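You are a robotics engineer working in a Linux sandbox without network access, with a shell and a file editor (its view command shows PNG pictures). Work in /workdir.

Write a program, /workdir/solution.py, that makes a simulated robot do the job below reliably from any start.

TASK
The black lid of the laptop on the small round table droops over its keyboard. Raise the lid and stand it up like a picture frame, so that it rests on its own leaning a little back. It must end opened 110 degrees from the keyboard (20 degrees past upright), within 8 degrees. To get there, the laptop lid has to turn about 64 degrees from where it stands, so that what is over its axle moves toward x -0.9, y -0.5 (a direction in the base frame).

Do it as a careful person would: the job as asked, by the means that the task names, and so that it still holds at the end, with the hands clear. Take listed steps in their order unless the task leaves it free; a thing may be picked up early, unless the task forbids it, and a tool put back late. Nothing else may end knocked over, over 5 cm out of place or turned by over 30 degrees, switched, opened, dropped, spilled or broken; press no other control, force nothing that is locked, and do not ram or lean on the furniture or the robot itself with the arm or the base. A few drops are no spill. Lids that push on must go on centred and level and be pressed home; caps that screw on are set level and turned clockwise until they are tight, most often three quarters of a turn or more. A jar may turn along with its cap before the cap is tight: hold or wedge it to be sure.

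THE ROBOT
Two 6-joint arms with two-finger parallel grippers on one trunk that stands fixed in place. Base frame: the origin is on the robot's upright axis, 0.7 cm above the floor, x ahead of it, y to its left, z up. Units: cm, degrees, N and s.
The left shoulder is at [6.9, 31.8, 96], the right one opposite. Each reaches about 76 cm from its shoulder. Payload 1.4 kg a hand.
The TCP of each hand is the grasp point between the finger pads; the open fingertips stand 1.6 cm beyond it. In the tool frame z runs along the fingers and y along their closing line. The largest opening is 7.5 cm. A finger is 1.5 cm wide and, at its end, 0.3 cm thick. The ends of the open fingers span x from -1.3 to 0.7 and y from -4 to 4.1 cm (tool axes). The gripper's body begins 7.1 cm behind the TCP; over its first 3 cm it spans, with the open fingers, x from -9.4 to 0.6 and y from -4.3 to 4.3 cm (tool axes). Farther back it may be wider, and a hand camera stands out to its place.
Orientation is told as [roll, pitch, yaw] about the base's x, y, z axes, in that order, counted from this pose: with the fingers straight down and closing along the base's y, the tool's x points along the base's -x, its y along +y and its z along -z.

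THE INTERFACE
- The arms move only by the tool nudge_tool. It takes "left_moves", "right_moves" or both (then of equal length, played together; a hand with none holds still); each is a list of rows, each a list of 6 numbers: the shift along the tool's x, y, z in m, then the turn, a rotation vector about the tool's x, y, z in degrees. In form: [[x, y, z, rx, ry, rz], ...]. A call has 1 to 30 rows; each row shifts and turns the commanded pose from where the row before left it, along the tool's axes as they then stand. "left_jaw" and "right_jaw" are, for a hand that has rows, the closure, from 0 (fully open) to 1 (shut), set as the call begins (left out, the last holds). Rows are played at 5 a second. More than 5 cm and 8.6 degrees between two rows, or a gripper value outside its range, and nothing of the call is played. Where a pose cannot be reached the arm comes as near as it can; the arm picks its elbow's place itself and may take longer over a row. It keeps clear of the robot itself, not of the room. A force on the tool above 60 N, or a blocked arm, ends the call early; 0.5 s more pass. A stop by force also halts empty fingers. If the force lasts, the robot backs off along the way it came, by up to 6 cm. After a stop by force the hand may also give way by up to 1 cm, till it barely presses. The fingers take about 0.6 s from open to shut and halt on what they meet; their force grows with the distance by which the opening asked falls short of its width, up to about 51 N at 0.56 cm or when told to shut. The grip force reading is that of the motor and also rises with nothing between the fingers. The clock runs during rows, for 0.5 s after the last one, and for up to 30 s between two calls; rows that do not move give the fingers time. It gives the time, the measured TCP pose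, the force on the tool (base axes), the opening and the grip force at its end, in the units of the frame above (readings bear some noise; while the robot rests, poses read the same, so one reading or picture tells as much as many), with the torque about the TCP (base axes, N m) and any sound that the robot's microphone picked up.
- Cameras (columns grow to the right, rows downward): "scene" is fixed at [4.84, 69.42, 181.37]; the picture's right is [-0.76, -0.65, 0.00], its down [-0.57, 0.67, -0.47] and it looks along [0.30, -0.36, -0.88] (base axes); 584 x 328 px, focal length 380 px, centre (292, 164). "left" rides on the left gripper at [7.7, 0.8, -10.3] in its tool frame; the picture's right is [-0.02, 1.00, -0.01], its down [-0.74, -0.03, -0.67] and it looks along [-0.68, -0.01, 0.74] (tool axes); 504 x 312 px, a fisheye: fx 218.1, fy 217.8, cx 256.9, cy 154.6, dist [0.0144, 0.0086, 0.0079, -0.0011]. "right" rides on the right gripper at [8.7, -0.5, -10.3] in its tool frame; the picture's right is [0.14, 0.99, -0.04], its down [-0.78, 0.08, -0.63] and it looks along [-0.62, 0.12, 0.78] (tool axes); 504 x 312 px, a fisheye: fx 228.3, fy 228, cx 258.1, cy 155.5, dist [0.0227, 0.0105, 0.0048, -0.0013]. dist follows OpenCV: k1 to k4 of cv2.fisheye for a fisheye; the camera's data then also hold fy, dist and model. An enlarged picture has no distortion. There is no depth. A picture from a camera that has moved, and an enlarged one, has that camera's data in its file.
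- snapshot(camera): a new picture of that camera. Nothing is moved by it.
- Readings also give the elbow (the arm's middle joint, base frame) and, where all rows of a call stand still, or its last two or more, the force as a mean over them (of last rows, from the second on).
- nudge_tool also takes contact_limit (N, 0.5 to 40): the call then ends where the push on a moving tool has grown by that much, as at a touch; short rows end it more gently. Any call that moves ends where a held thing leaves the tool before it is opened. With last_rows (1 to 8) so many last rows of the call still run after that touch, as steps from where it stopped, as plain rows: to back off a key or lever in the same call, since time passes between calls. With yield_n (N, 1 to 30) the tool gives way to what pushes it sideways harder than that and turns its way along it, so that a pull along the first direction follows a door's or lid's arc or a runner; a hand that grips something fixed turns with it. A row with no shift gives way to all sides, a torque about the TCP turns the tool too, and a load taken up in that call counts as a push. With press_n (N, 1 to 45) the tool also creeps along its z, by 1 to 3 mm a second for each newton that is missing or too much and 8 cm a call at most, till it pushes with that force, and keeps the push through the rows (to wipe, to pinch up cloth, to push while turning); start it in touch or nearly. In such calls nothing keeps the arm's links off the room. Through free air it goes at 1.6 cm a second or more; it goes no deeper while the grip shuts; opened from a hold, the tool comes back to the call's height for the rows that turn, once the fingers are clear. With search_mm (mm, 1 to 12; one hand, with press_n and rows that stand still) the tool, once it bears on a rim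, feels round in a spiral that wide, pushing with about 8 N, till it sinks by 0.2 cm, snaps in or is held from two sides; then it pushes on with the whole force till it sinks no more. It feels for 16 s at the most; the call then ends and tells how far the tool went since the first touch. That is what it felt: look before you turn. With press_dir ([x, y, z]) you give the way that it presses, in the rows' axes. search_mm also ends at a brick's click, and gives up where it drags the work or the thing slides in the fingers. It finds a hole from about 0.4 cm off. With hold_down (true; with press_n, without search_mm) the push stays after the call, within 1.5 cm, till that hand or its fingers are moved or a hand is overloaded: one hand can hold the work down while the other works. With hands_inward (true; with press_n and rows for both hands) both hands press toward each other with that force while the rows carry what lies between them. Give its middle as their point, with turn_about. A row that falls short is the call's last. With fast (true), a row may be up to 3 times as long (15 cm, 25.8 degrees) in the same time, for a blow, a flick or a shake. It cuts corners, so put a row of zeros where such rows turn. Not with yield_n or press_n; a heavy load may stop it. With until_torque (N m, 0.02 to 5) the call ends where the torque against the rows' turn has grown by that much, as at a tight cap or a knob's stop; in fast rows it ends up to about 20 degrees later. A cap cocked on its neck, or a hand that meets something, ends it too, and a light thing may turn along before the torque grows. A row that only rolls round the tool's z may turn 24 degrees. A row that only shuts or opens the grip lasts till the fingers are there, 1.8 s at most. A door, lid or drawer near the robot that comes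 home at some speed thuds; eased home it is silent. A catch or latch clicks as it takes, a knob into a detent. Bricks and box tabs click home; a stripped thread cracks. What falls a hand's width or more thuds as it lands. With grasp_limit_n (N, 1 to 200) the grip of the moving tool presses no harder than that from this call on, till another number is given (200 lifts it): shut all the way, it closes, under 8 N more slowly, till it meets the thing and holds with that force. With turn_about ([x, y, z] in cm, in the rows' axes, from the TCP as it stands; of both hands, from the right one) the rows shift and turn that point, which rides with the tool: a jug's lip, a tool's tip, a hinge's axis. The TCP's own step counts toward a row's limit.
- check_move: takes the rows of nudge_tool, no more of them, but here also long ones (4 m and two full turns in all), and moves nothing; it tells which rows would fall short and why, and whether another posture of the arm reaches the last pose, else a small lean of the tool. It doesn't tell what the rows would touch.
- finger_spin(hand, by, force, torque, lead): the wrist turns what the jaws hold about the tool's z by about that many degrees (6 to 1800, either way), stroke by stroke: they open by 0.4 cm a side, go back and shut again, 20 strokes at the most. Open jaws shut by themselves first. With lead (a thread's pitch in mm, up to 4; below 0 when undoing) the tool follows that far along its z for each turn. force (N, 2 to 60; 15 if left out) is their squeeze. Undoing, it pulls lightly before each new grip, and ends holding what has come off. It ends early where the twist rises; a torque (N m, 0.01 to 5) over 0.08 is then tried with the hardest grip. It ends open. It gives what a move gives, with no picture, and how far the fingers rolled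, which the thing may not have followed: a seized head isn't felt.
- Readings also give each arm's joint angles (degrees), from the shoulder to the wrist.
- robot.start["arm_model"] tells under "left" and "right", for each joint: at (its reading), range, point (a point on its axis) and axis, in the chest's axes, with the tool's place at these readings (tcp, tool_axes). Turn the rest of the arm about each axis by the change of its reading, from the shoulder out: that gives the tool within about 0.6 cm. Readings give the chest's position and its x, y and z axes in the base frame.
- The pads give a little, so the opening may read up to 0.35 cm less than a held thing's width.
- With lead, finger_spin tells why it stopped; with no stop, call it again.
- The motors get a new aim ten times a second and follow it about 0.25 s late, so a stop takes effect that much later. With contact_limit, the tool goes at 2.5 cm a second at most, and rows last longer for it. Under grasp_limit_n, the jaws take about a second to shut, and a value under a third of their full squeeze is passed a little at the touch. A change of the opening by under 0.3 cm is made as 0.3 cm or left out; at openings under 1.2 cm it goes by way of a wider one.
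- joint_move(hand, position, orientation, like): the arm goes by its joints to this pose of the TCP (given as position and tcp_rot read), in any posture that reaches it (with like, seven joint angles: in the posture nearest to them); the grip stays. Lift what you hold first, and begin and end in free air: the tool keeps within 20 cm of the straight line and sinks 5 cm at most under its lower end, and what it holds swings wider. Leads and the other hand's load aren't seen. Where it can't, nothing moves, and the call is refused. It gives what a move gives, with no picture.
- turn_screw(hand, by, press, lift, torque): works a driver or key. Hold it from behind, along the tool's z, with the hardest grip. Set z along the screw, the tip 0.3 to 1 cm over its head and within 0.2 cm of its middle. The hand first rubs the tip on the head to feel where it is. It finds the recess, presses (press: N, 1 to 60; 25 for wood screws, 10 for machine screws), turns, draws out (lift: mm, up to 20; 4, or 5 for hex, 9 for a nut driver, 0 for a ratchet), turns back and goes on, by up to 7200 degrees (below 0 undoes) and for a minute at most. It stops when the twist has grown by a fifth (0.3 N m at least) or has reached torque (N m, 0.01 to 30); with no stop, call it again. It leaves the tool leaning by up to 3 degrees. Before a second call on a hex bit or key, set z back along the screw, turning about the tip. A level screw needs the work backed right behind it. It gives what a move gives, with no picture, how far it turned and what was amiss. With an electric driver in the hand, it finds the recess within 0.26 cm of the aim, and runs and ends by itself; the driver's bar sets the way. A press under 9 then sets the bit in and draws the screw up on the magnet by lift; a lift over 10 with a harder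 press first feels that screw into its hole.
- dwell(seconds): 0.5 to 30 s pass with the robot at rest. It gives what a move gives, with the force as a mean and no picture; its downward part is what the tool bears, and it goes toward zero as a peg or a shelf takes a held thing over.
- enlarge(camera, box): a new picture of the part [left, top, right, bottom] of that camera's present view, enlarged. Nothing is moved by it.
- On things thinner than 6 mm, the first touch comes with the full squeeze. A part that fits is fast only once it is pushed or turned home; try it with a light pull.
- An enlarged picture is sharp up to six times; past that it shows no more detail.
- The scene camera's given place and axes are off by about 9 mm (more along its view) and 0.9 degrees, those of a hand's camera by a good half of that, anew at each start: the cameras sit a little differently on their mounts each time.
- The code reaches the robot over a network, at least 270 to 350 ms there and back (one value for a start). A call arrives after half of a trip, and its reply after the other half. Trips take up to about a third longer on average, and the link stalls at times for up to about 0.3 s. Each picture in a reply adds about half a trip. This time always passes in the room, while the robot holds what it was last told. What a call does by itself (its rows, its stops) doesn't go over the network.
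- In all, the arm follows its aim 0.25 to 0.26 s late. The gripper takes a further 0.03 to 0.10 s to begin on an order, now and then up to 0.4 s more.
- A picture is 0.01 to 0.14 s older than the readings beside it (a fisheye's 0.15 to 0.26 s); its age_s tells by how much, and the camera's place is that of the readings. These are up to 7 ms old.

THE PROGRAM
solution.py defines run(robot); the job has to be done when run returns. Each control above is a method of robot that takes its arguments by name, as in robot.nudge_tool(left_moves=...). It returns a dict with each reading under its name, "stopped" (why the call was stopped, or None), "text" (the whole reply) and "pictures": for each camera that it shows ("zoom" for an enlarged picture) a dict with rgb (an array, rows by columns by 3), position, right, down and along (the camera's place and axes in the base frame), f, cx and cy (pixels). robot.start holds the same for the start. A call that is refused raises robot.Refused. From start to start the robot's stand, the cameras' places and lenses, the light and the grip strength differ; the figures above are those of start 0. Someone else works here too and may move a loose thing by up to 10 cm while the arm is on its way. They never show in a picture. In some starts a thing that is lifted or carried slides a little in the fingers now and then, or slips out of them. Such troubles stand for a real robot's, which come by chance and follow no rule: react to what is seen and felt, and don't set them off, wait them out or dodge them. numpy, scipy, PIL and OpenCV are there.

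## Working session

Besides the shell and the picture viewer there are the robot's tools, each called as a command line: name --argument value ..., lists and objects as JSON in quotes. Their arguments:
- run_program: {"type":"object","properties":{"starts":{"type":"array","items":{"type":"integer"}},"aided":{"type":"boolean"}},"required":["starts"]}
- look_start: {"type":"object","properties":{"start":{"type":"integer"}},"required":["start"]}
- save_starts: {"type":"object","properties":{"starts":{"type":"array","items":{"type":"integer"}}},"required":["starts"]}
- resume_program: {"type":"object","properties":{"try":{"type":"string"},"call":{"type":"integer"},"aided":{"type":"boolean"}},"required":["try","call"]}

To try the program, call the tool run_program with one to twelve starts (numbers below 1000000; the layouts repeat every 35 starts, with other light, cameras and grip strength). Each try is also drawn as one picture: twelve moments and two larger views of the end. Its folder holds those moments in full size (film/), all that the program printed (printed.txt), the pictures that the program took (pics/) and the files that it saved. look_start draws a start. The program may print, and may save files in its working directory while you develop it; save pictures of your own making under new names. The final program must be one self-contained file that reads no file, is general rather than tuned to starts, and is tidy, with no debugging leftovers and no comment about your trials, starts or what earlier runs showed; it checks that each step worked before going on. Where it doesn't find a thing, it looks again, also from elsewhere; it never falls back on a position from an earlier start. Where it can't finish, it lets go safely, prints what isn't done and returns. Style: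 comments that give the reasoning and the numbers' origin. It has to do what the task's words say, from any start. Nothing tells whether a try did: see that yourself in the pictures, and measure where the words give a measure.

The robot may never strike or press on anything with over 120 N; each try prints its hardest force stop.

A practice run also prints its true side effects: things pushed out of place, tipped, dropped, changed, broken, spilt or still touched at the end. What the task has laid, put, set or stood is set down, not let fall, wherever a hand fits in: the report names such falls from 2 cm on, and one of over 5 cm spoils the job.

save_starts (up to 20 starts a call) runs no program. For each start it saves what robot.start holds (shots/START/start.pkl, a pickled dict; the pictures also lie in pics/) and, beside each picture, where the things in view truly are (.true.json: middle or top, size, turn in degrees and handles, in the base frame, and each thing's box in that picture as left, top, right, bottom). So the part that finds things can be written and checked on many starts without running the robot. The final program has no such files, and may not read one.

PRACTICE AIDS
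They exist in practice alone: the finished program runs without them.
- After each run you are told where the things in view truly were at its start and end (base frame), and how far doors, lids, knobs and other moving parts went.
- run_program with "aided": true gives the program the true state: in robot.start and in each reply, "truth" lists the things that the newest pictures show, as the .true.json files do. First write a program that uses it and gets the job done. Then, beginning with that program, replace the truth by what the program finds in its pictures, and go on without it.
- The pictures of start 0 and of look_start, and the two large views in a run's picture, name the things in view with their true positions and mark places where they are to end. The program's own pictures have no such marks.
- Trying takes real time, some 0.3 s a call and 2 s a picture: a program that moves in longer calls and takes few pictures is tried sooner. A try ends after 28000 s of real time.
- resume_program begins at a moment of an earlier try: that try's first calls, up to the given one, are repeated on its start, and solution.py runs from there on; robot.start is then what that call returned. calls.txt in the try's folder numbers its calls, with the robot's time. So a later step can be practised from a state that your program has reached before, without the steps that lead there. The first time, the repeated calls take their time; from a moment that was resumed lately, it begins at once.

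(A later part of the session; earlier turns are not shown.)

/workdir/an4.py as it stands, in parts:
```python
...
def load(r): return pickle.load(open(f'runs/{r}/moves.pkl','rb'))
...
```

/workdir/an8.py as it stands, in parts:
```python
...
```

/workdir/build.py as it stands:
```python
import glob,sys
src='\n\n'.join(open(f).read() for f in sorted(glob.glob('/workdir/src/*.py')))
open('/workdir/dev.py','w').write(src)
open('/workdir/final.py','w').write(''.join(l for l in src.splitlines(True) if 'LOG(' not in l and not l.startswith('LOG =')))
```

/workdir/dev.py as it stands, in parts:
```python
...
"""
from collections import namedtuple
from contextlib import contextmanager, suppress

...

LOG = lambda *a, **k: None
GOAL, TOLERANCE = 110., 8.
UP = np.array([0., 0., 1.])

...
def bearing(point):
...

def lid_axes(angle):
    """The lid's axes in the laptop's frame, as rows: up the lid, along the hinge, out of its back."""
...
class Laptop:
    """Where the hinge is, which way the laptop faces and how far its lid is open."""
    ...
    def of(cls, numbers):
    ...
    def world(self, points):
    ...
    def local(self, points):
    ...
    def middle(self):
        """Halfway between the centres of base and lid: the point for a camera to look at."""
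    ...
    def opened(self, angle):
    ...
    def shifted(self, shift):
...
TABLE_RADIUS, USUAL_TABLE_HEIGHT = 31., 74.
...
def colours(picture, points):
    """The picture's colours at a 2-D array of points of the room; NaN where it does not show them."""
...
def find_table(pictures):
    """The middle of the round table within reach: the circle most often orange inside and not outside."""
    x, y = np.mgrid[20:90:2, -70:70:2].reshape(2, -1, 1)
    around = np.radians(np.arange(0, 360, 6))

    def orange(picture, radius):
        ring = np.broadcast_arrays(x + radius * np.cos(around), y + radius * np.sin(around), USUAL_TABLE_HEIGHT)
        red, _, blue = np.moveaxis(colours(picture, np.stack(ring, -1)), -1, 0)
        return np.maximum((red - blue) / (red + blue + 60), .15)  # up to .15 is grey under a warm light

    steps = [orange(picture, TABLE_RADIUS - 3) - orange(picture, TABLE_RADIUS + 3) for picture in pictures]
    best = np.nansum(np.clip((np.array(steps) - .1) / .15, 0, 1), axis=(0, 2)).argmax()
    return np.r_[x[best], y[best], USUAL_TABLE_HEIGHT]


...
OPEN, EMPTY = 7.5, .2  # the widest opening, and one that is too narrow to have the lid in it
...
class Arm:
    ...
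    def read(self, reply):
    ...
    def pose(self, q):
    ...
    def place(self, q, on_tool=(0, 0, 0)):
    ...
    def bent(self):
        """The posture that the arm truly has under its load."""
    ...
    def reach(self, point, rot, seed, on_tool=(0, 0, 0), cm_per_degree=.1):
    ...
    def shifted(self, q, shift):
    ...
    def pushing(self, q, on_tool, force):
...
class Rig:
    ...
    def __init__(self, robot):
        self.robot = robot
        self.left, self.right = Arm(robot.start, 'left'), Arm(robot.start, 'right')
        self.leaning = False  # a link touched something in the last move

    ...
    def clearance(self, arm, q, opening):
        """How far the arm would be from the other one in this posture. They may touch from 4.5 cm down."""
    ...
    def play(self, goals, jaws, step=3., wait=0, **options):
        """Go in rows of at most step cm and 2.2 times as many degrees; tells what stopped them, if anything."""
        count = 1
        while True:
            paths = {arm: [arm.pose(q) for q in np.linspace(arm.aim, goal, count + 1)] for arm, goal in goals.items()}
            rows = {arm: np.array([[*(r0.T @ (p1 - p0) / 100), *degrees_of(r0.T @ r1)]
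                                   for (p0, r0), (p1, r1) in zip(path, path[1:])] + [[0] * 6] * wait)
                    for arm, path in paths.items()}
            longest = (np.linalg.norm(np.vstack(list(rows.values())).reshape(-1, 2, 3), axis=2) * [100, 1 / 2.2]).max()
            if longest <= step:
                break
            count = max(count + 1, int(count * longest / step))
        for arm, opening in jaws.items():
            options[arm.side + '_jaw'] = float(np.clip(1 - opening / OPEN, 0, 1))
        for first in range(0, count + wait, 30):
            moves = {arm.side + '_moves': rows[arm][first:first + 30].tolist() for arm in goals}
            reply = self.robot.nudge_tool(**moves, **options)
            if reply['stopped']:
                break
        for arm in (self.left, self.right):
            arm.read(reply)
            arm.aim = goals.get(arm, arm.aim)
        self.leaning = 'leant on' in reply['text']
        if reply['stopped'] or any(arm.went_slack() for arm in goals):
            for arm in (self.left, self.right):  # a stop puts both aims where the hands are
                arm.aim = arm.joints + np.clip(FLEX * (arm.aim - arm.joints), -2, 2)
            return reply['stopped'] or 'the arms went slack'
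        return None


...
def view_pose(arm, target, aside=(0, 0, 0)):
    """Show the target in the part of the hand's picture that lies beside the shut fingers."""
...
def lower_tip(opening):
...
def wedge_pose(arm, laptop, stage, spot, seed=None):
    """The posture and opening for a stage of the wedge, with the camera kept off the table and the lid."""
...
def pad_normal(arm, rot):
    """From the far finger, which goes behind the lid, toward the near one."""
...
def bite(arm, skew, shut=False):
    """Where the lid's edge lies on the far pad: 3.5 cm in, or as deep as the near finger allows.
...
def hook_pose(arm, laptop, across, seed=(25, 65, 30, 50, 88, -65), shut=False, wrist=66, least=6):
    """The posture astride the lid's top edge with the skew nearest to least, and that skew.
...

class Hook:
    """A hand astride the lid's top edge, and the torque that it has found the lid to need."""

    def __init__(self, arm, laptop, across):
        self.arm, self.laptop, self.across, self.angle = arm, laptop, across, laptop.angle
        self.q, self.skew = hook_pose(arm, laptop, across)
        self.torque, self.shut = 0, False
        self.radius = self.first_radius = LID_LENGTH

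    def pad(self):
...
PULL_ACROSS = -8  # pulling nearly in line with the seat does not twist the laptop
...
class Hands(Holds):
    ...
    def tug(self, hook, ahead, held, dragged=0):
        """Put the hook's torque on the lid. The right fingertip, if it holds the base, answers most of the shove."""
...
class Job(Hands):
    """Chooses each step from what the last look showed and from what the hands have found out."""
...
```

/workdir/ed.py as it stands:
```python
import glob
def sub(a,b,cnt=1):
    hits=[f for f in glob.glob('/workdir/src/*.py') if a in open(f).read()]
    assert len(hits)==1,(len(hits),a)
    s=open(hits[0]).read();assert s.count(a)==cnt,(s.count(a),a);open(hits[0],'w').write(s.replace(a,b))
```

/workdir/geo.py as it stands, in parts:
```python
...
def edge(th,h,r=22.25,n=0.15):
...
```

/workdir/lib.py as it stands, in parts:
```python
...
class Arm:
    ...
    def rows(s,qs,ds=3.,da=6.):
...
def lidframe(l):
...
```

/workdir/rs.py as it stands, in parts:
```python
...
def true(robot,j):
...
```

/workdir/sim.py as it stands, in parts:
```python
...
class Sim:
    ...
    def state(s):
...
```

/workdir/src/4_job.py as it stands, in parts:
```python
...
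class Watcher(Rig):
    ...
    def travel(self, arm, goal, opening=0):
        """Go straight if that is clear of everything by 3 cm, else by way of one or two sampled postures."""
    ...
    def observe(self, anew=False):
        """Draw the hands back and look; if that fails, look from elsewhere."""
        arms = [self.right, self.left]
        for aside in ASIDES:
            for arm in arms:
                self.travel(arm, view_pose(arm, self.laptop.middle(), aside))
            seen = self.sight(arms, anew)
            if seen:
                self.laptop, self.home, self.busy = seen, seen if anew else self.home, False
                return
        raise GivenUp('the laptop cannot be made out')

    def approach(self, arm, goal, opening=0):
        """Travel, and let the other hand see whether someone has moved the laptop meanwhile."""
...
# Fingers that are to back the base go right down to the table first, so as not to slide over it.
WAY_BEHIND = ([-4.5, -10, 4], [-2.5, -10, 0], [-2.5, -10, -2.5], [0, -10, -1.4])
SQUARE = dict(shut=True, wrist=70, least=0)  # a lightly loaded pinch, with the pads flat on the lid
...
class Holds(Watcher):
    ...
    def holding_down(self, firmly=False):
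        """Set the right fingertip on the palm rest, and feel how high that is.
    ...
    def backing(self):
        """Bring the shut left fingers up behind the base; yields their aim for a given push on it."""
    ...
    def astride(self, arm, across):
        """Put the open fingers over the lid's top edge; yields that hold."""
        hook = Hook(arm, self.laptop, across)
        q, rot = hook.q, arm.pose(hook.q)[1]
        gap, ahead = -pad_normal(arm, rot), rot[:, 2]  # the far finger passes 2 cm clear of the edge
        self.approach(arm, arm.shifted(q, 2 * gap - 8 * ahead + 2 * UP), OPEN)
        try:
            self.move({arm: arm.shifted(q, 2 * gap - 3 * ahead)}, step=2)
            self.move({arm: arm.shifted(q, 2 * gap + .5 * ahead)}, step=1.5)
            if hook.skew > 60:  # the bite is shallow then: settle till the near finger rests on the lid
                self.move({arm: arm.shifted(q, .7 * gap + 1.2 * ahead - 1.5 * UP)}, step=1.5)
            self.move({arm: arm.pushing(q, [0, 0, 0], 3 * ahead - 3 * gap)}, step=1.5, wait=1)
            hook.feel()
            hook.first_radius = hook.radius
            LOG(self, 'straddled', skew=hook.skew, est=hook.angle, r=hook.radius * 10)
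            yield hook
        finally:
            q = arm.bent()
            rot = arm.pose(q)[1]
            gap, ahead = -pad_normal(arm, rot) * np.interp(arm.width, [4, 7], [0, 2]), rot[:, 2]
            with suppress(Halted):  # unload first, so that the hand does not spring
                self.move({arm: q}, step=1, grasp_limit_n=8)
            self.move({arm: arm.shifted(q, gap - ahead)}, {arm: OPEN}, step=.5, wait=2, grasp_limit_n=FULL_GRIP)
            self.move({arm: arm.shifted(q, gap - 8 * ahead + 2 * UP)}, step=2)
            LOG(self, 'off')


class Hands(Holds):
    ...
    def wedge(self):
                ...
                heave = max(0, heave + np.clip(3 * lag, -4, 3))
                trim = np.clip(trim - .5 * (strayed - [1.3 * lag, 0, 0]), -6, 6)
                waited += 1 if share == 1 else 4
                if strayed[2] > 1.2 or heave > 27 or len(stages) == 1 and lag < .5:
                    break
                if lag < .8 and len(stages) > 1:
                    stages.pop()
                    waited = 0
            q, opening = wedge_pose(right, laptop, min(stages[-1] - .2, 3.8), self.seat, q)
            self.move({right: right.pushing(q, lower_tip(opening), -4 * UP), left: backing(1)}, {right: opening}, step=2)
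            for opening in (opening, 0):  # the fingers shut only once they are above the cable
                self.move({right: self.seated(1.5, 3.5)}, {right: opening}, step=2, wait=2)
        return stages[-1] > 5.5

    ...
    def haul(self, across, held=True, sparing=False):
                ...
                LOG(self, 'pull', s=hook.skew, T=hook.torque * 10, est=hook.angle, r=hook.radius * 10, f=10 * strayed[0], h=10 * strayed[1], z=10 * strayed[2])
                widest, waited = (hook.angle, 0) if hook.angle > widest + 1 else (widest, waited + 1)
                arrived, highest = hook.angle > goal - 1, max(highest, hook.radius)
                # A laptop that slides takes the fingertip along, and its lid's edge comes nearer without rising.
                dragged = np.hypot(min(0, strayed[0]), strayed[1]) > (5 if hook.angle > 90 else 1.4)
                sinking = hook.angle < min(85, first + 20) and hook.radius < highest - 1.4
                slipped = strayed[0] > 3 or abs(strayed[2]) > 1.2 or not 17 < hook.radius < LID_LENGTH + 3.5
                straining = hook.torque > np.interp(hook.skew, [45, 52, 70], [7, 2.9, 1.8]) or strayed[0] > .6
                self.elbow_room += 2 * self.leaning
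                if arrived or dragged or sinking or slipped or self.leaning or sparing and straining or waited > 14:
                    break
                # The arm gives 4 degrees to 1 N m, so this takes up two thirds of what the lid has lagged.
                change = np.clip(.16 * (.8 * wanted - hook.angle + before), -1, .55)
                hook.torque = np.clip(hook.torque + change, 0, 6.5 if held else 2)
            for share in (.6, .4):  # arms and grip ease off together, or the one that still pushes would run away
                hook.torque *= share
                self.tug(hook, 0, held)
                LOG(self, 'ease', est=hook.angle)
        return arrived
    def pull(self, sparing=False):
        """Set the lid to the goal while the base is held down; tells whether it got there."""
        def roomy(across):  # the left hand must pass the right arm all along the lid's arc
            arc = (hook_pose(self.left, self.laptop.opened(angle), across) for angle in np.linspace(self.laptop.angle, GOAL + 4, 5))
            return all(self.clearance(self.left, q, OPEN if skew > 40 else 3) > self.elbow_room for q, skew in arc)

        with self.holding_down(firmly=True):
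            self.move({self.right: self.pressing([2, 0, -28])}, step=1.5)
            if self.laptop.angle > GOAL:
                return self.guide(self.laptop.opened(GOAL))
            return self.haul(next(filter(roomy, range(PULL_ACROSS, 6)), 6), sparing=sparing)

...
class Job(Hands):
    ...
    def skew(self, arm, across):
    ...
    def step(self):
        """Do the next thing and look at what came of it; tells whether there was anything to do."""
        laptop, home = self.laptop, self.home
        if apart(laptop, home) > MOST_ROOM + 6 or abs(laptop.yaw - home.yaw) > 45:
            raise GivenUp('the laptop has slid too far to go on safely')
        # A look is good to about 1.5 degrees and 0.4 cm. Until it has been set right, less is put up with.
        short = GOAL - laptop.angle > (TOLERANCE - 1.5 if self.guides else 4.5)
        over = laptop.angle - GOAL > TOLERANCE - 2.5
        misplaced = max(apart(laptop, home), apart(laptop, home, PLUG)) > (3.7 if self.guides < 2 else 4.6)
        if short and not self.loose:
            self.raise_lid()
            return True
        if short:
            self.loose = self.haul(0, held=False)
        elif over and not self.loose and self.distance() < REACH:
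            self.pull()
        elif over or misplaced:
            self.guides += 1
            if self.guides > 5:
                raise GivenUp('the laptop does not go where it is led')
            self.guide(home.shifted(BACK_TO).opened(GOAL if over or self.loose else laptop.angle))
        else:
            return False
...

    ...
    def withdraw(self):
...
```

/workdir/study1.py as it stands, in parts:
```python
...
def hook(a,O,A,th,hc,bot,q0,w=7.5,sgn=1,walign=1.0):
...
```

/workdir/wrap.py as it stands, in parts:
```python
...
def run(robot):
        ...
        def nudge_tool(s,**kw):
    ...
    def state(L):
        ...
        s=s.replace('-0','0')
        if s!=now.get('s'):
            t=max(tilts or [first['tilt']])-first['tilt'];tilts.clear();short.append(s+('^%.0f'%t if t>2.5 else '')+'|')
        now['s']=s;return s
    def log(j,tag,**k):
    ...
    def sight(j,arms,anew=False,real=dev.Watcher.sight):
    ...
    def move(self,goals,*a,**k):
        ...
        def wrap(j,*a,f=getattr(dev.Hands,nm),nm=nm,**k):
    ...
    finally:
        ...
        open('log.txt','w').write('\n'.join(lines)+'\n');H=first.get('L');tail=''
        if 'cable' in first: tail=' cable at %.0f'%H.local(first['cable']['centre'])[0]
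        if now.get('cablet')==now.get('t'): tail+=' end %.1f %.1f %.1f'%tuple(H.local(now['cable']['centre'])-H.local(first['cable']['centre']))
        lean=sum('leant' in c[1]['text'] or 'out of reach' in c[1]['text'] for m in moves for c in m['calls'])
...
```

```bash
cd /workdir && cat > an19.py <<'EOF'
# per straddle: true place of the far fingertip and near fingertip in the lid frame, and the laptop's shove
import pickle,sys,glob,numpy as np,dev
from lib import lidframe
def lap(t):
    O,f,h,th=lidframe(t);return dev.Laptop(O,dev.bearing(f),th)
for d in sorted(sum((glob.glob(f'runs/{p}*') for p in sys.argv[2:]),[])):
    try: st,M=pickle.load(open(d+'/moves.pkl','rb'));log=open(d+'/log.txt').read().splitlines()+['end']
    except Exception: continue
    A=dev.Arm(st,'left')
    for n,l in enumerate(log):
        if not l.startswith('straddled') or int(l.split()[2])<int(sys.argv[1]): continue
        ms=[m for m in M if m['line']==n and 'left' in m['goals'] and m['calls'] and m['calls'][-1][1].get('lid')]
        if len(ms)<4: continue
        L0=lap(ms[0]['calls'][-1][1]['lid']);out=[]
        for m in ms[-3:]:
            r=m['calls'][-1][1];A.read(r);A.aim=m['goals']['left'];L=lap(r['lid'])
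            far,near=L.local(A.place(A.bent(),[[0,3.75,1.6],[0,-3.75,1.6]]))@dev.lid_axes(L.angle).T
            out.append('far %.1f %.1f near %.1f %.1f sh %.1f'%(far[0]-22.2,far[2]-.4,near[0]-22.2,near[2]-.9,L0.local(L.world(dev.CENTRE))[0]-dev.CENTRE[0]))
        print(d[6:].replace('_start',' '),' '.join(l.split()[2:7:2]),log[n+1].split()[0],'|',' | '.join(out))
EOF
python an19.py 56 049 051; python an8.py 051_start98 27 29
```

```text
49 73 69 64 224 drag | far 2.8 -1.8 near -4.4 -0.1 sh 0.0 | far 3.0 -1.7 near -4.2 -0.0 sh 0.0 | far -0.3 -2.2 near -7.3 -0.1 sh 0.0
49 73 68 63 225 drag | far 2.9 -2.0 near -4.2 -0.1 sh -0.0 | far 3.0 -1.8 near -4.2 -0.1 sh -0.0 | far -0.2 -2.3 near -7.2 -0.2 sh -0.0
49 73 68 61 227 pull | far 2.9 -2.0 near -4.2 -0.3 sh 0.0 | far 3.0 -1.9 near -4.1 -0.3 sh 0.0 | far -0.0 -2.4 near -7.1 -0.3 sh 0.0
49 73 66 63 224 drag | far 2.6 -2.4 near -4.4 -0.3 sh 0.0 | far 2.7 -2.3 near -4.4 -0.2 sh 0.0 | far -0.4 -2.6 near -7.3 -0.3 sh 0.0
49 73 63 62 226 drag | far 2.1 -2.5 near -4.8 -0.1 sh 0.0 | far 2.1 -2.5 near -4.8 -0.1 sh 0.0 | far -0.5 -2.8 near -7.3 -0.2 sh 0.0
49 73 64 61 225 pull | far 2.1 -2.6 near -4.8 -0.2 sh 0.0 | far 2.0 -2.5 near -4.9 -0.2 sh 0.0 | far -0.6 -3.0 near -7.4 -0.3 sh 0.0
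49 75 57 60 219 drag | far 2.2 -1.2 near -4.3 2.0 sh -0.0 | far 1.7 -3.0 near -4.9 0.0 sh -0.0 | far -1.2 -3.3 near -7.6 0.2 sh -0.0
49 78 71 70 226 drag | far 2.5 -1.8 near -4.9 -0.6 sh -0.0 | far -0.1 -2.1 near -7.3 -0.5 sh -0.0 | far -0.1 -2.0 near -7.3 -0.5 sh -0.0
49 80 59 72 240 pull | far 2.3 -1.7 near -4.3 1.4 sh 0.0 | far 0.4 -2.9 near -6.1 0.1 sh 0.0 | far 0.5 -2.8 near -6.1 0.2 sh 0.0
49 81 59 70 242 pull | far 0.9 -1.7 near -5.5 1.6 sh 0.0 | far 0.4 -3.1 near -6.3 -0.1 sh 0.3 | far 0.5 -3.1 near -6.1 -0.1 sh 0.3
49 82 70 72 244 pull | far 1.0 -1.2 near -6.2 0.3 sh 0.1 | far 0.9 -1.3 near -6.3 0.2 sh 0.2 | far 1.0 -1.0 near -6.2 0.4 sh 0.2
49 83 59 68 223 pull | far 2.8 -1.6 near -3.8 1.5 sh 0.0 | far 1.8 -2.4 near -5.0 0.3 sh 0.0 | far -0.9 -2.7 near -7.5 0.3 sh 0.0
49 84 58 69 222 pull | far 3.2 -1.4 near -3.3 1.8 sh -0.0 | far -0.2 -3.3 near -6.7 -0.1 sh -0.0 | far -1.6 -3.3 near -8.0 0.2 sh -0.0
49 85 61 63 243 pull | far 0.9 -2.1 near -5.9 0.6 sh 1.2 | far -0.5 -2.3 near -7.3 0.4 sh 1.9 | far -0.5 -2.3 near -7.3 0.3 sh 1.9
49 86 72 65 249 drag | far 2.6 -0.8 near -4.7 0.2 sh 1.7 | far 2.7 -0.5 near -4.7 0.2 sh 2.5 | far 0.9 -0.8 near -6.4 0.4 sh 2.2
49 86 63 63 248 pull | far 2.4 -2.0 near -4.6 0.3 sh 1.8 | far 2.5 -1.7 near -4.6 0.3 sh 2.7 | far 0.0 -2.1 near -6.9 0.2 sh 2.8
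49 86 58 63 237 drag | far 1.6 -1.9 near -4.9 1.3 sh 0.0 | far 1.3 -2.4 near -5.4 0.4 sh 0.6 | far -0.8 -2.6 near -7.4 0.4 sh 0.6
51 98 67 68 263 drag | far 2.3 -0.8 near -4.9 0.4 sh 1.3 | far 2.5 -0.7 near -4.8 0.4 sh 1.5 | far 2.5 -0.6 near -4.8 0.5 sh 1.5
59 27 t140 {'left_jaw': 0.0} n 4 l aim 44 36 50 42 102 -80 j 44 35 51 41 103 -80 w7.47 
60 27 t141 {'left_jaw': 0.0} n 4 l aim 40 51 39 43 86 -76 j 40 50 40 42 86 -76 w7.47 
61 27 t143 {} n 4 l aim 40 66 24 43 86 -76 j 40 65 25 41 86 -76 w7.5 
62 27 t145 {} n 3 l aim 40 70 24 34 86 -76 j 40 68 25 34 87 -76 w7.5 
63 27 t146 {} n 2 l aim 41 73 24 34 86 -75 j 40 70 22 34 88 -76 w7.5 
64 27 t148 {} n 5 l aim 42 72 25 44 85 -74 j 41 68 26 33 88 -76 w7.5 
65 28 t149 {} n 2 l aim 41 72 26 47 86 -74 j 41 68 26 35 88 -76 w7.5 r aim -10 78 66 7 45 24 j -10 73 64 2 39 26 w0.0 
```

```bash
cd /workdir && python - <<'EOF'
import pickle,glob,collections,numpy as np,dev,json
c=collections.Counter();E=[]
for d in sorted(glob.glob('runs/04[4-9]*')+glob.glob('runs/051*')):
    try: D=pickle.load(open(d+'/data.pkl','rb'))
    except Exception: continue
    for x in D:
        for t in x.get('things',[]):
            for th in t or []: c[th['name']]+=1
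    if len(D)>1 and D[1]['true'] is not None:
        T,F=dev.Laptop.of(D[1]['true']),dev.Laptop.of(D[1]['fit'])
        p=F.world(np.array([17.5,0,.9])@dev.lid_axes(F.angle))
        E.append((int(d.split('start')[1]),*T.local(F.hinge),F.angle-T.angle,(T.local(p)@dev.lid_axes(T.angle).T)[2]-.9))
for f in glob.glob('shots/*/pics/*.true.json'):
    j=json.load(open(f))
    for th in (j if isinstance(j,list) else j['things']): c[th['name']]+=1
print(c)
E=np.array(list({e[0]:e for e in E}.values()));print(len(E),E.mean(0).round(2),E.std(0).round(2));print(np.corrcoef(E[:,1:].T).round(2));print(np.sort(E[:,5]).round(1))
EOF
```

```text
Counter({'laptop lid': 960, 'bottle cap': 944, 'adapter lead': 912, 'small screwdriver': 854, 'laptop cable plug': 821, 'parts box lid': 806, 'water bottle': 712, 'usb adapter': 670, 'laptop': 612, 'usb cable': 481, 'small parts box': 410, 'parts carton': 318, 'usb plug': 186, 'laptop power key': 93, 'supplies carton': 51})
23 [74.57  0.46 -0.11 -0.16  0.13 -0.43] [12.99  0.49  0.37  0.48  0.66  0.51]
[[ 1.   -0.1  -0.34  0.69 -0.69]
 [-0.1   1.    0.28 -0.2   0.15]
 [-0.34  0.28  1.    0.2   0.88]
 [ 0.69 -0.2   0.2   1.   -0.04]
 [-0.69  0.15  0.88 -0.04  1.  ]]
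[-1.7 -1.2 -1.1 -1.  -0.9 -0.7 -0.7 -0.6 -0.6 -0.5 -0.5 -0.4 -0.3 -0.2
 -0.2 -0.1 -0.1 -0.1  0.1  0.1  0.2  0.3  0.4]
```

```bash
cd /workdir && for d in runs/047_start{70,77,79} runs/049_start{70,89}; do grep -h straddled $d/log.txt | awk '{printf "%s/%s/%s ",$3,$5,$7}'; echo; done; python an19.py 64 047 045 | cut -c1-170; cat try2.py; grep -n "def \|^class " sim.py
```

```text
53/46/221 49/45/200 41/46/204 37/44/210 1/113/219 
56/47/217 52/45/206 44/47/204 35/52/210 32/53/212 2/113/217 
37/63/204 34/66/202 28/66/205 23/65/209 2/111/218 
53/46/221 49/45/202 42/46/200 37/44/208 1/112/218 
59/47/222 52/44/205 44/45/199 37/46/203 2/114/220 
import os;os.environ['OMP_NUM_THREADS']='1';os.environ['OPENBLAS_NUM_THREADS']='1'
import re,sys,io,contextlib,build,dev,multiprocessing as mp
from sim import *
def one(n,verbose=False,noise=0,P={},**kw):
    kw.setdefault('err',0)
    s=Sim(n,**kw);rng=np.random.default_rng(n+77*kw.get('seed',0));e=rng.normal(size=5)*noise;rec=[];out=sys.stdout
    dev.find_table=lambda p:np.r_[(s.O+s.A@[1,6,0])[:2],74]
    def sight(j,arms,anew=False):
        b=s.d.body('base');R=b.xmat.reshape(3,3);x=e+rng.normal(size=5)*noise*[.5,.5,0,.7,.7]
        return dev.Laptop(np.r_[b.xpos[:2]*100,s.O[2]]+x[:3]*[.5,.5,.4],np.degrees(np.arctan2(R[1,0],R[0,0]))+.6*x[3],s.state()[0]+.6*x[4])
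    dev.Watcher.sight=sight
    def log(j,tag,**k):
        if verbose and re.match(verbose,tag):print(tag,' '.join('%s %.0f'%x for x in k.items()),'w%.1f|'%(j.left.width),re.sub(r'\S*>table \[.*?\]@\[.*?\]|left|ight|\.(?=[ \]])'+('' if P.get('at') else r'|@\[.*?\]'),'',s.show()).replace('  ',' ').replace('  ',' ').replace('[ ','['),file=out)
    dev.LOG=log
    for nm in('wedge','drag','pull','guide','haul'):
        def wrap(j,*a,f=getattr(dev.Hands,nm),nm=nm,**k):
            if nm=='haul' and k.get('held',True): return f(j,*a,**k)
            t=nm[0].upper() if nm!='drag' else ('D' if k.get('held') else a[0].side[0].upper())+'%+.0f'%a[2]
            try: return f(j,*a,**k)
            finally: rec.append(t+' %.0f(%.0f %.0f)%.0f'%s.state()[:4])
        setattr(dev.Hands,nm,wrap)
    buf=io.StringIO()
    with contextlib.redirect_stdout(buf): dev.run(s)
    msg=';'.join(dict.fromkeys(l.replace('A step was halted: ','').split('. The')[0] for l in buf.getvalue().splitlines() if not l.startswith('Done')))
    bad=' '.join(f'{k[0]}>{k[1]}:{v:.0f}'.replace('left','L').replace('right','R') for k,v in sorted(s.hits.items(),key=lambda x:-x[1]) if v>4 and(k[1] not in('lid','base','table') or not k[0][-2:] in('f0','f1','te','or')))[:70]
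    th,x,y,yaw,tilt=s.state();ok=abs(th-110)<8 and np.hypot(x,y)<5 and abs(yaw)<30 and tilt<2
    return f"{'ok' if ok else 'FAIL'} {n},{kw.get('seed',0)} "+' '.join('%s%.2g'%(k[0],kw[k]) for k in('tau','pad','mut') if k in kw)+' |'+'|'.join(rec)+f'| tilt {s.maxtilt:.0f} {bad or ""} {msg}'.replace("'","")
def w(a):
    try: return str(a.get('P',''))+one(**a)
    except Exception as e:
        import traceback;return f'{a} EXC {traceback.format_exc()[-600:]}'
def R(n,seed,lo=.45,hi=4.8,**k):
    g=np.random.default_rng(n*100+seed);t=g.uniform(lo,hi);p=g.uniform(.35,.9);m=k.get('mut',.15*4.2**g.uniform());return dict(dict(n=n,seed=seed,err=1,noise=1,tau=t,pad=p,mut=m,mu=min(.5,m*g.uniform(.8,1.2)),fr=g.uniform(.8,1.8)),**k)
if __name__=='__main__':
    A=eval(sys.argv[1])
    if isinstance(A,dict): print(one(verbose=sys.argv[2],**A))
    else:
        with mp.Pool(2,maxtasksperchild=1) as p:
            for r in p.imap(w,A):
                print(r,flush=True)
                if "EXC" in r: break
4:class Refused(Exception): pass
5:def S(v): return ' '.join('%.5f'%x for x in np.ravel(v))
6:def finger(s):
11:class Sim:
13:    def __init__(s,n,tau=3.,mu=.33,mut=.3,pad=.9,seed=0,err=1.,mass=1.,flex=.075,fr=1.,at=None):
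61:    def qm(s,k):
63:    def play(s,goal,T):
77:    def contacts(s):
86:    def state(s):
89:    def show(s): return 'th %.1f d(%.1f %.1f) yaw %.1f tilt %.1f '%s.state()+' '.join(f'{a}>{b} {F.round(0)}@{p.round(0)}' for (a,b),(F,p) in s.contacts().items())
90:    def truth(s):
93:    def read(s,stopped=None):
100:    def solve(s,a,p,R,q):
106:    def nudge_tool(s,left_moves=None,right_moves=None,left_jaw=None,right_jaw=None,grasp_limit_n=None,**kw):
127:    def dwell(s,seconds): s.play({},seconds);return s.read()
128:    def snapshot(s,camera):
```

```bash
cd /workdir && sed -n 11,22p sim.py | cut -c1-260; sed -n 48,60p sim.py | cut -c1-240; sed -n 77,128p sim.py | cut -c1-260
```

```text
class Sim:
    Refused=Refused
    def __init__(s,n,tau=3.,mu=.33,mut=.3,pad=.9,seed=0,err=1.,mass=1.,flex=.075,fr=1.,at=None):
        rng=np.random.default_rng(seed+1000*n)
        s.start=pickle.load(open(f'/workdir/shots/{n}/start.pkl','rb'));s.T=things(n)
        s.O,f,h,s.th0=lidframe(s.T['laptop lid']);s.A=np.c_[f,h,UP];s.flex=flex
        if at: s.O=np.r_[at[:2],s.O[2]];s.A=rot(UP,np.radians(at[2]));s.th0=at[3];s.T={}
        s.arms={k:Arm(s,k) for k in('left','right')}
        s.off={k:err*rng.normal(size=6)*[.2,.2,.3,1.5,1.5,1.5] for k in s.arms}
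        X='';ACT='';EQ=''
        ME=''.join(f'<mesh name="f{j}{i}" vertex="{S(v)}"/>' for j,sg in enumerate((1,-1)) for i,v in enumerate(finger(sg)))
        for k,a in s.arms.items():
        s.m=m=mujoco.MjModel.from_xml_string(xml);s.d=d=mujoco.MjData(m)
        d.joint('lid').qpos[0]=np.radians(s.th0)
        s.ji={k:[m.joint(f'{k}{i}').qposadr[0] for i in range(6)] for k in s.arms}
        s.ai={k:[m.actuator(f'{k}{i}').id for i in range(6)] for k in s.arms}
        s.w={k:7.5 for k in s.arms};s.wg=dict(s.w);s.gl={k:51. for k in s.arms}
        for k in s.arms:
            d.joint(k+'f0').qpos[0]=d.joint(k+'f1').qpos[0]=.0375;d.actuator(k+'jaw').ctrl[0]=.0375
            d.qpos[s.ji[k]]=np.radians(s.off[k])
        s.tipg={m.geom(f'{k}f{j}_{i}').id:(k,pad if i=='p' else mu) for k in s.arms for j in(0,1) for i in(0,'p')}
        for g in s.tipg: m.geom_priority[g]=2
        s.pad=pad;s.hits={};s.maxtilt=0;s.maxlead=0;s.blocked=0;s.calls=0
        s.play({k:a.q for k,a in s.arms.items()},.3)
        s.start=dict(s.start);s.start['truth']=s.truth()
    def contacts(s):
        C={};f=np.zeros(6)
        for i in range(s.d.ncon):
            c=s.d.contact[i];a,b=s.m.geom(c.geom1).name,s.m.geom(c.geom2).name
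            mujoco.mj_contactForce(s.m,s.d,i,f);F=c.frame.reshape(3,3).T@f[:3]
            if not a.startswith(('left','right')):a,b,F=b,a,-F
            if (a,b) in(('base','table'),('table','base')) or f[0]<.05:continue
            k=(a.split('_')[0],b);o=C.get(k,[np.zeros(3),np.zeros(3),0]);C[k]=[o[0]+F@s.A,o[1]+f[0]*((c.pos*100-s.O)@s.A),o[2]+f[0]]
        return {k:(v[0],v[1]/v[2]) for k,v in C.items()}
    def state(s):
        b=s.d.body('base');R=s.A.T@b.xmat.reshape(3,3);c=(b.xpos*100-s.O)@s.A+R@[11.5,0,0]-[11.5,0,0]
        return np.degrees(s.d.joint('lid').qpos[0]),c[0],c[1],np.degrees(np.arctan2(R[1,0],R[0,0])),np.degrees(np.arccos(min(1,R[2,2])))
    def show(s): return 'th %.1f d(%.1f %.1f) yaw %.1f tilt %.1f '%s.state()+' '.join(f'{a}>{b} {F.round(0)}@{p.round(0)}' for (a,b),(F,p) in s.contacts().items())
    def truth(s):
        b=s.d.body('base');R=b.xmat.reshape(3,3)
        return [dict(name='laptop lid',axis=list(-R[:,1]),pivot=list(b.xpos*100-14.8*R[:,1]),now=s.state()[0])]
    def read(s,stopped=None):
        r=dict(time=s.d.time,stopped=stopped,pictures={},text='')
        for k,a in s.arms.items():
            q=s.qm(k);p,R,P,X=a.fk(q);Jm=np.r_[np.cross(X,(p-P)/100).T,X.T]
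            W=-np.linalg.lstsq(Jm.T,KJ*np.radians(a.q-q),rcond=1e-3)[0]
            r.update({k+'_position':list(p),k+'_tcp_rot':list(Rot.from_matrix(R@R0).as_euler('xyz',degrees=True)),k+'_joint angles':list(np.insert(q,2,0)),k+'_width':round(float(s.d.joint(k+'f0').qpos[0]*200),2),k+'_contact_force':list(W[:3]),k+'_wrist_torque'
        return r
    def solve(s,a,p,R,q):
        for _ in range(8):
            p1,R1,P,X=a.fk(q);e=np.r_[p-p1,15*Rot.from_matrix(R@R1.T).as_rotvec()]
            if np.abs(e).max()<1e-3:break
            Jm=np.r_[np.cross(X,p1-P).T,15*X.T];q=np.clip(q+np.degrees(Jm.T@np.linalg.solve(Jm@Jm.T+.05*np.eye(6),e)),a.rng[:,0],a.rng[:,1])
        return q
    def nudge_tool(s,left_moves=None,right_moves=None,left_jaw=None,right_jaw=None,grasp_limit_n=None,**kw):
        M={k:v for k,v in(('left',left_moves),('right',right_moves)) if v};s.calls+=1
        for k,j in(('left',left_jaw),('right',right_jaw)):
            if j is not None and k in M:
                if not 0<=j<=1: raise Refused('jaw')
                s.wg[k]=7.5*(1-j)
            if grasp_limit_n and k in M:s.gl[k]=min(51,grasp_limit_n)
        n=len(next(iter(M.values())));assert n<=30
        for i in range(n):
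            g={}
            for k,rows in M.items():
                a=s.arms[k];x=np.array(rows[i]);assert np.linalg.norm(x[:3])<=.05 and np.linalg.norm(x[3:])<=8.6
                a.cp=a.cp+a.cR@x[:3]*100;a.cR=a.cR@Rot.from_rotvec(x[3:],degrees=True).as_matrix();g[k]=s.solve(a,a.cp,a.cR,a.q)
            s.play(g,.2)
            for k in M:
                a=s.arms[k];q=s.qm(k);lead=np.linalg.norm(a.fk(q)[0]-a.cp)+.5*np.linalg.norm(rv(a.fk(q)[1].T@a.cR));s.maxlead=max(s.maxlead,lead*(i==n-1))
                if (lead>40 or np.abs(a.q-q).max()>28.6) and i==n-1:
                    s.blocked+=1;G={x:s.qm(x) for x in M}
                    for x in M: s.arms[x].cp,s.arms[x].cR=s.arms[x].fk(G[x])[:2]
                    s.play(G,.1);s.play({},.5);return s.read(f'stopped ({k} hand): the arm was blocked')
        s.play({},.5);return s.read()
    def dwell(s,seconds): s.play({},seconds);return s.read()
    def snapshot(s,camera):
```

```bash
cd /workdir && cat > solution.py <<'EOF'
import re
def run(robot):
    def show(r): print(r['time'],r['left_position'],r['right_position'],r['stopped'],[l for l in r['text'].splitlines() if 'reach' in l])
    show(robot.start|dict(stopped=None,text=''))
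    show(robot.nudge_tool(left_moves=[[0,0,-.04,0,0,0]]*24,right_moves=[[0,-.005,0,0,0,0]]*24))
    show(robot.nudge_tool(left_moves=[[0,0,0,0,0,0]]*2,right_moves=[[0,0,0,0,0,0]]*2))
    show(robot.nudge_tool(left_moves=[[0,0,.04,0,0,0]]*2,right_moves=[[0,.005,0,0,0,0]]*2))
EOF
```

```text
(no output)
```

run_program --starts '[90]' --aided true

```text
start 90: the program ran to its end; ended at 4 s after 3 calls; force stops 0; side effects: none; picture: runs/053_start90/film.png
truly, at the start (base frame, cm): laptop lid middle [58.2, -6.2, 84.1], turned to 55.0 degrees (shut 0.0, open 130.0); parts carton middle [49.6, 26.3, 78.1], turned 101.0 degrees; parts box lid middle [53.6, 17.7, 77.8], turned 107.0 degrees; small parts box middle [53.6, 17.7, 75.5], turned 107.0 degrees; adapter lead middle [58.6, -28.0, 73.4]; laptop cable plug middle [58.0, -21.9, 73.9], turned 169.0 degrees; small screwdriver middle [31.3, -6.3, 73.8], turned 108.0 degrees; water bottle middle [67.7, 17.0, 86.7], turned 78.0 degrees; bottle cap middle [67.7, 17.0, 101.6], turned 78.0 degrees; small screwdriver middle [28.8, 2.0, 73.8], turned -71.0 degrees; usb cable middle [70.4, -18.4, 73.7]; laptop middle [63.6, -7.2, 73.9], turned 169.0 degrees
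truly, at the end (base frame, cm): laptop lid middle [58.2, -6.2, 84.1], turned to 55.0 degrees (shut 0.0, open 130.0); parts carton middle [49.6, 26.3, 78.1], turned 101.0 degrees; parts box lid middle [53.6, 17.7, 77.8], turned 107.0 degrees; adapter lead middle [58.6, -28.0, 73.4]; laptop cable plug middle [58.0, -21.9, 73.9], turned 169.0 degrees; small parts box middle [53.6, 17.7, 75.5], turned 107.0 degrees; small screwdriver middle [31.3, -6.3, 73.8], turned 108.0 degrees; bottle cap middle [67.7, 17.0, 101.6], turned 78.0 degrees; water bottle middle [67.7, 17.0, 86.7], turned 78.0 degrees; usb cable middle [70.4, -18.4, 73.7]; laptop middle [63.6, -7.2, 73.9], turned 169.0 degrees; small screwdriver middle [28.8, 2.0, 73.8], turned -71.0 degrees
truly, parts that move: laptop lid turns from 0 (shut) to 130 (open) degrees: 55 at the start, 55 to 55 on the way, 55 at the end
0.0 [39.78, 30.13, 88.55] [39.78, -30.11, 88.45] None []
1.5 [39.51, 30.12, 101.01] [39.75, -31.9, 88.44] None ['left hand out of reach, approached as far as the arm can: row 4 (row 4: joint 4 at its end (1 is at the shoulder); short by 3.5 cm and 0.0 degrees)']
2.7 [39.54, 30.17, 101.02] [39.75, -31.94, 88.45] None []
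3.9 [39.71, 30.21, 93.12] [39.79, -31.3, 88.46] None []
```

```bash
cd /workdir && cp -r src src_v5 && cat > e20.py <<'EOF'
from ed import sub
sub("from collections import namedtuple\n","import re\nfrom collections import namedtuple\n")
sub('''    x, y = np.mgrid[20:90:2, -70:70:2].reshape(2, -1, 1)
''','''    x, y = np.mgrid[TABLE_RADIUS + 9:90:2, -70:70:2].reshape(2, -1, 1)  # any nearer, it would cut the trunk
''')
sub('''        red, _, blue = np.moveaxis(colours(picture, np.stack(ring, -1)), -1, 0)
        return np.maximum((red - blue) / (red + blue + 60), .15)  # up to .15 is grey under a warm light

    steps = [orange(picture, TABLE_RADIUS - 3) - orange(picture, TABLE_RADIUS + 3) for picture in pictures]
    best = np.nansum(np.clip((np.array(steps) - .1) / .15, 0, 1), axis=(0, 2)).argmax()
''','''        red, green, blue = np.moveaxis(colours(picture, np.stack(ring, -1)), -1, 0) + 30
        # Red over green tells it from yellow. Up to .15 is grey under a warm light.
        return np.maximum(np.minimum((red - blue) / (red + blue), 2.5 * (red - green) / (red + green)), .15)

    steps = np.array([orange(picture, TABLE_RADIUS - 3) - orange(picture, TABLE_RADIUS + 3) for picture in pictures])
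    best = np.nansum(np.interp(steps, [-.25, -.1, .1, .25], [-1, 0, 0, 1]), axis=(0, 2)).argmax()
''')
sub("self.leaning = False  # a link touched something in the last move","self.hindered = False  # a link has touched something, or one arm has been in the other's way")
sub('''            if reply['stopped']:
                break
        for arm in (self.left, self.right):
            arm.read(reply)
            arm.aim = goals.get(arm, arm.aim)
        self.leaning = 'leant on' in reply['text']
''','''            short = re.search(r'(\\w+) hand out of reach.*?row (\\d+).*?short by ([\\d.]+) cm', reply['text'])
            if reply['stopped'] or short:
                break
        for arm, goal in goals.items():
            if short:  # that row is the last for both arms, and their aims stay where they have got to
                missed = min(1, float(short[3]) / (100 * np.linalg.norm(rows[arm][0, :3]) + 1e-6)) * (arm.side == short[1])
                goal = arm.aim + min(1, (first + int(short[2]) - missed) / count) * (goal - arm.aim)
            arm.aim = goal
        for arm in (self.left, self.right):
            arm.read(reply)
        self.hindered |= 'leant on' in reply['text'] or 'meet the other arm' in reply['text']
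''')
sub('''class Hook:
''','''def way_astride(arm, q, skew):
    """The postures that lead up to a hook, with the far finger 2 cm clear of the lid's edge.

    From a skew of 55 on, the near finger meets the lid's back. It is aimed only about 0.6 cm into it, so as
    not to shove the laptop, and up to 1.5 cm where the bite is so shallow that it might miss.
    """
    rot = arm.pose(q)[1]
    clear, ahead = -2 * pad_normal(arm, rot), rot[:, 2]
    depth = np.interp(skew, [53, 61, 68, 76], [.5, -.4, -.2, 1])
    return [arm.shifted(q, clear + shift) for shift in (2 * UP - 8 * ahead, -3 * ahead, depth * ahead)]


class Hook:
''')
sub('''        q, rot = hook.q, arm.pose(hook.q)[1]
        gap, ahead = -pad_normal(arm, rot), rot[:, 2]  # the far finger passes 2 cm clear of the edge
        self.approach(arm, arm.shifted(q, 2 * gap - 8 * ahead + 2 * UP), OPEN)
        try:
            self.move({arm: arm.shifted(q, 2 * gap - 3 * ahead)}, step=2)
            self.move({arm: arm.shifted(q, 2 * gap + .5 * ahead)}, step=1.5)
            if hook.skew > 60:  # the bite is shallow then: settle till the near finger rests on the lid
                self.move({arm: arm.shifted(q, .7 * gap + 1.2 * ahead - 1.5 * UP)}, step=1.5)
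            self.move({arm: arm.pushing(q, [0, 0, 0], 3 * ahead - 3 * gap)}, step=1.5, wait=1)
''','''        outside, *way = way_astride(arm, hook.q, hook.skew)
        self.approach(arm, outside, OPEN)
        try:
            for q in way:
                self.move({arm: q}, step=1.7)
            rot, inward = arm.pose(hook.q)[1], -self.laptop.axes @ lid_axes(self.laptop.angle)[0]
            self.move({arm: arm.pushing(hook.q, [0, 0, 0], P.get('a',3) * rot[:, 2] + P.get('g',3) * pad_normal(arm, rot) + P.get('i',0) * inward)}, step=1.5, wait=1)
''')
sub('''                self.elbow_room += 2 * self.leaning
                if arrived or dragged or sinking or slipped or self.leaning or sparing and straining or waited > 14:
''','''                if arrived or dragged or sinking or slipped or held and self.hindered or sparing and straining or waited > 14:
''')
sub('''        def roomy(across):  # the left hand must pass the right arm all along the lid's arc
            arc = (hook_pose(self.left, self.laptop.opened(angle), across) for angle in np.linspace(self.laptop.angle, GOAL + 4, 5))
            return all(self.clearance(self.left, q, OPEN if skew > 40 else 3) > self.elbow_room for q, skew in arc)

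        with''','''        def roomy(across):  # the left hand must pass the right arm on its way in, and all along the lid's arc
            arc = [hook_pose(left, self.laptop.opened(angle), across) for angle in np.linspace(self.laptop.angle, GOAL + 4, 5)]
            way = [(way_astride(left, *arc[0])[-1], OPEN)] + [(q, OPEN if skew > 40 else 3) for q, skew in arc]
            return all(self.clearance(left, *posture) > self.elbow_room for posture in way)

        left = self.left
        self.elbow_room, self.hindered = self.elbow_room + 2 * self.hindered, False
        with''')
sub("range(PULL_ACROSS, 6)), 6)","range(PULL_ACROSS, 8)), 8)")
sub('''            for arm in arms:
                self.travel(arm, view_pose(arm, self.laptop.middle(), aside))
            seen = self.sight(arms, anew)
''','''            try:
                for arm in arms:
                    self.travel(arm, view_pose(arm, self.laptop.middle(), aside))
            except Halted:
                continue
            seen = self.sight(arms, anew)
''')
sub('''            q, opening = wedge_pose(right, laptop, min(stages[-1] - .2, 3.8), self.seat, q)
            self.move({right: right.pushing(q, lower_tip(opening), -4 * UP), left: backing(1)}, {right: opening}, step=2)
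''','''            # Both hands ease off together before the heel sinks, or the left one would shove the laptop.
            self.move({right: right.pushing(q, lower_tip(opening), -12 * UP), left: backing(0)}, step=2)
            q, opening = wedge_pose(right, laptop, min(stages[-1] - .2, 3.8), self.seat, q)
            self.move({right: right.pushing(q, lower_tip(opening), -4 * UP)}, {right: opening}, step=2)
''')
sub("[-2.5, -10, -2.5], [0, -10, -1.4])","[-2.5, -10, -2.5], [-.7, -10, -1.4])")
sub("(TOLERANCE - 1.5 if self.guides else 4.5)","(TOLERANCE - 1.5 if self.guides or self.failures else 4.5)")
sub("LOG = lambda *a, **k: None\n","LOG = lambda *a, **k: None\nP = {}  # LOG(\n")
EOF
PYTHONPATH=. python e20.py && python build.py && cat > st26.py <<'EOF'
import os;os.environ['OMP_NUM_THREADS']='1';os.environ['OPENBLAS_NUM_THREADS']='1'
import sys,dev,multiprocessing as mp,final_v2
from sim import *
def one(a):
    k,P=a;g=np.random.default_rng(k);M=final_v2 if P is None else dev;dev.P.clear();dev.P.update(P or {})
    at=[g.uniform(51,58),g.uniform(-8,4),g.uniform(-16,-6),g.uniform(60,70)]
    s=Sim(1,tau=3,mut=.15*2.5**g.uniform(),pad=g.uniform(.35,.9),seed=k,fr=g.uniform(.8,1.8),at=at)
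    M.find_table=lambda p:np.r_[(s.O+s.A@[1,6,0])[:2],74]
    j=M.Job(s);e=g.normal(size=5)*[.5,.4,.45,.6,.6]+[.45,-.1,-.15,0,0]
    j.laptop=j.home=M.Laptop(s.O+s.A@e[:3],at[2]+e[3],at[3]+e[4]);j.busy=True
    ac=next((c for c in (-8,-4,-2,0,2) if j.skew(j.left,c)<g.uniform(62,77)),None)
    if ac is None: return None
    j.withdraw()
    with j.holding_down(), j.astride(j.left,ac) as h:
        sh=s.state()[1];r=h.radius;sk=h.skew
        for T in (0,.5,1): h.torque=T;j.tug(h,1,True)
        b=s.d.body('base');L=M.Laptop(np.r_[b.xpos[:2]*100,s.O[2]],at[2]+s.state()[3],s.state()[0])
        tip=L.local(j.left.place(np.degrees(s.d.qpos[s.ji['left']])+j.left.at,[0,3.75,1.6]))@M.lid_axes(L.angle).T
        ideal=(1.6-M.bite(j.left,sk)[2])
        return sk,sh,r,.4-tip[2]-ideal*np.sin(np.radians(sk)),.4-tip[2],tip[0]-22.2
if __name__=='__main__':
  with mp.Pool(2) as p:
    for P in eval(sys.argv[1]):
        R=np.array([r for r in p.map(one,[(k,P) for k in range(60)]) if r])
        for lo,hi in((50,61),(61,68),(68,78)):
            v=R[(R[:,0]>=lo)&(R[:,0]<hi)]
            print(P,lo,len(v),'shove %.2f max %.1f'%(v[:,1].mean(),v[:,1].max()),'r %.1f max %.1f'%(v[:,2].mean(),v[:,2].max()),'bite-ideal %.2f min %.1f'%(v[:,3].mean(),v[:,3].min()),'bite min',np.sort(v[:,4])[:3].round(1),'along max %.1f'%v[:,5].max(),flush=True)
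EOF
python - <<'EOF'
import pickle,numpy as np,dev
D,T=pickle.load(open('/workdir/tb.pkl','rb'))
e=[np.linalg.norm((dev.find_table(p)-dev.Laptop.of(T[n]).world([1,6,0]))[:2]) for n,p in D.items()];print(np.sort(e)[-5:].round(1))
EOF
time python st26.py "[None,{},dict(a=1.5,g=4),dict(a=0,g=2,i=3)]"
```

```text
[3.1 3.2 3.2 4.1 4.9]
None 50 12 shove 0.01 max 0.2 r 21.8 max 22.7 bite-ideal 0.28 min -0.4 bite min [2.6 2.7 2.8] along max -1.4
None 61 28 shove 0.35 max 1.7 r 22.2 max 23.3 bite-ideal -0.20 min -0.4 bite min [2.1 2.1 2.1] along max -0.8
None 68 16 shove 0.24 max 0.7 r 22.4 max 23.9 bite-ideal -0.25 min -0.6 bite min [1.1 1.1 1.2] along max -0.3
{} 50 12 shove -0.01 max 0.1 r 21.8 max 22.6 bite-ideal 0.20 min -1.0 bite min [2.  2.6 2.8] along max -1.1
{} 61 28 shove 0.06 max 0.6 r 22.1 max 23.2 bite-ideal -0.11 min -1.0 bite min [1.7 2.1 2.2] along max -0.8
{} 68 16 shove 0.11 max 0.7 r 22.3 max 23.8 bite-ideal -0.13 min -0.5 bite min [1.2 1.2 1.3] along max -0.3
{'a': 1.5, 'g': 4} 50 12 shove -0.01 max 0.1 r 21.9 max 22.6 bite-ideal 0.12 min -1.1 bite min [1.9 2.6 2.8] along max -1.1
{'a': 1.5, 'g': 4} 61 28 shove 0.06 max 0.6 r 22.1 max 23.2 bite-ideal -0.11 min -1.1 bite min [1.6 2.1 2.2] along max -0.7
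{'a': 1.5, 'g': 4} 68 16 shove 0.11 max 0.7 r 22.3 max 23.8 bite-ideal -0.12 min -0.5 bite min [1.2 1.3 1.3] along max -0.3
{'a': 0, 'g': 2, 'i': 3} 50 12 shove -0.01 max 0.1 r 21.8 max 22.6 bite-ideal 0.19 min -1.2 bite min [1.9 2.8 2.8] along max -1.1
{'a': 0, 'g': 2, 'i': 3} 61 28 shove 0.06 max 0.6 r 22.1 max 23.2 bite-ideal -0.10 min -1.1 bite min [1.6 2.1 2.2] along max -0.7
{'a': 0, 'g': 2, 'i': 3} 68 16 shove 0.11 max 0.7 r 22.3 max 23.8 bite-ideal -0.11 min -0.4 bite min [1.2 1.3 1.3] along max -0.3
real	3m25.418s
user	6m23.209s
sys	0m0.261s
```

```bash
cd /workdir && cat > e21.py <<'EOF'
from ed import sub
sub('''            rot, inward = arm.pose(hook.q)[1], -self.laptop.axes @ lid_axes(self.laptop.angle)[0]
            self.move({arm: arm.pushing(hook.q, [0, 0, 0], P.get('a',3) * rot[:, 2] + P.get('g',3) * pad_normal(arm, rot) + P.get('i',0) * inward)}, step=1.5, wait=1)
''','''            rot = arm.pose(hook.q)[1]
            self.move({arm: arm.pushing(hook.q, [0, 0, 0], 2 * rot[:, 2] + 3.5 * pad_normal(arm, rot))}, step=1.5, wait=1)
''')
EOF
PYTHONPATH=. python e21.py && python build.py && python - <<'EOF'
s=open('/workdir/wrap.py').read()
s=s.replace("if 'cable' in first: tail","if 'cable' in first and H: tail").replace("if now.get('cablet')==now.get('t'): tail+=","if H and now.get('cablet')==now.get('t'): tail+=")
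# shorter print: skip a state that differs only by the cable note
s=s.replace("        if s!=now.get('s'):\n","        if s.split('c')[0]==now.get('s','').split('c')[0]:\n            if 'c' in s and s!=now.get('s'): short.append(s[s.index('c'):])\n        else:\n")
open('/workdir/wrap.py','w').write(s)
EOF
cp wrap.py solution.py
```

```text
(no output)
```

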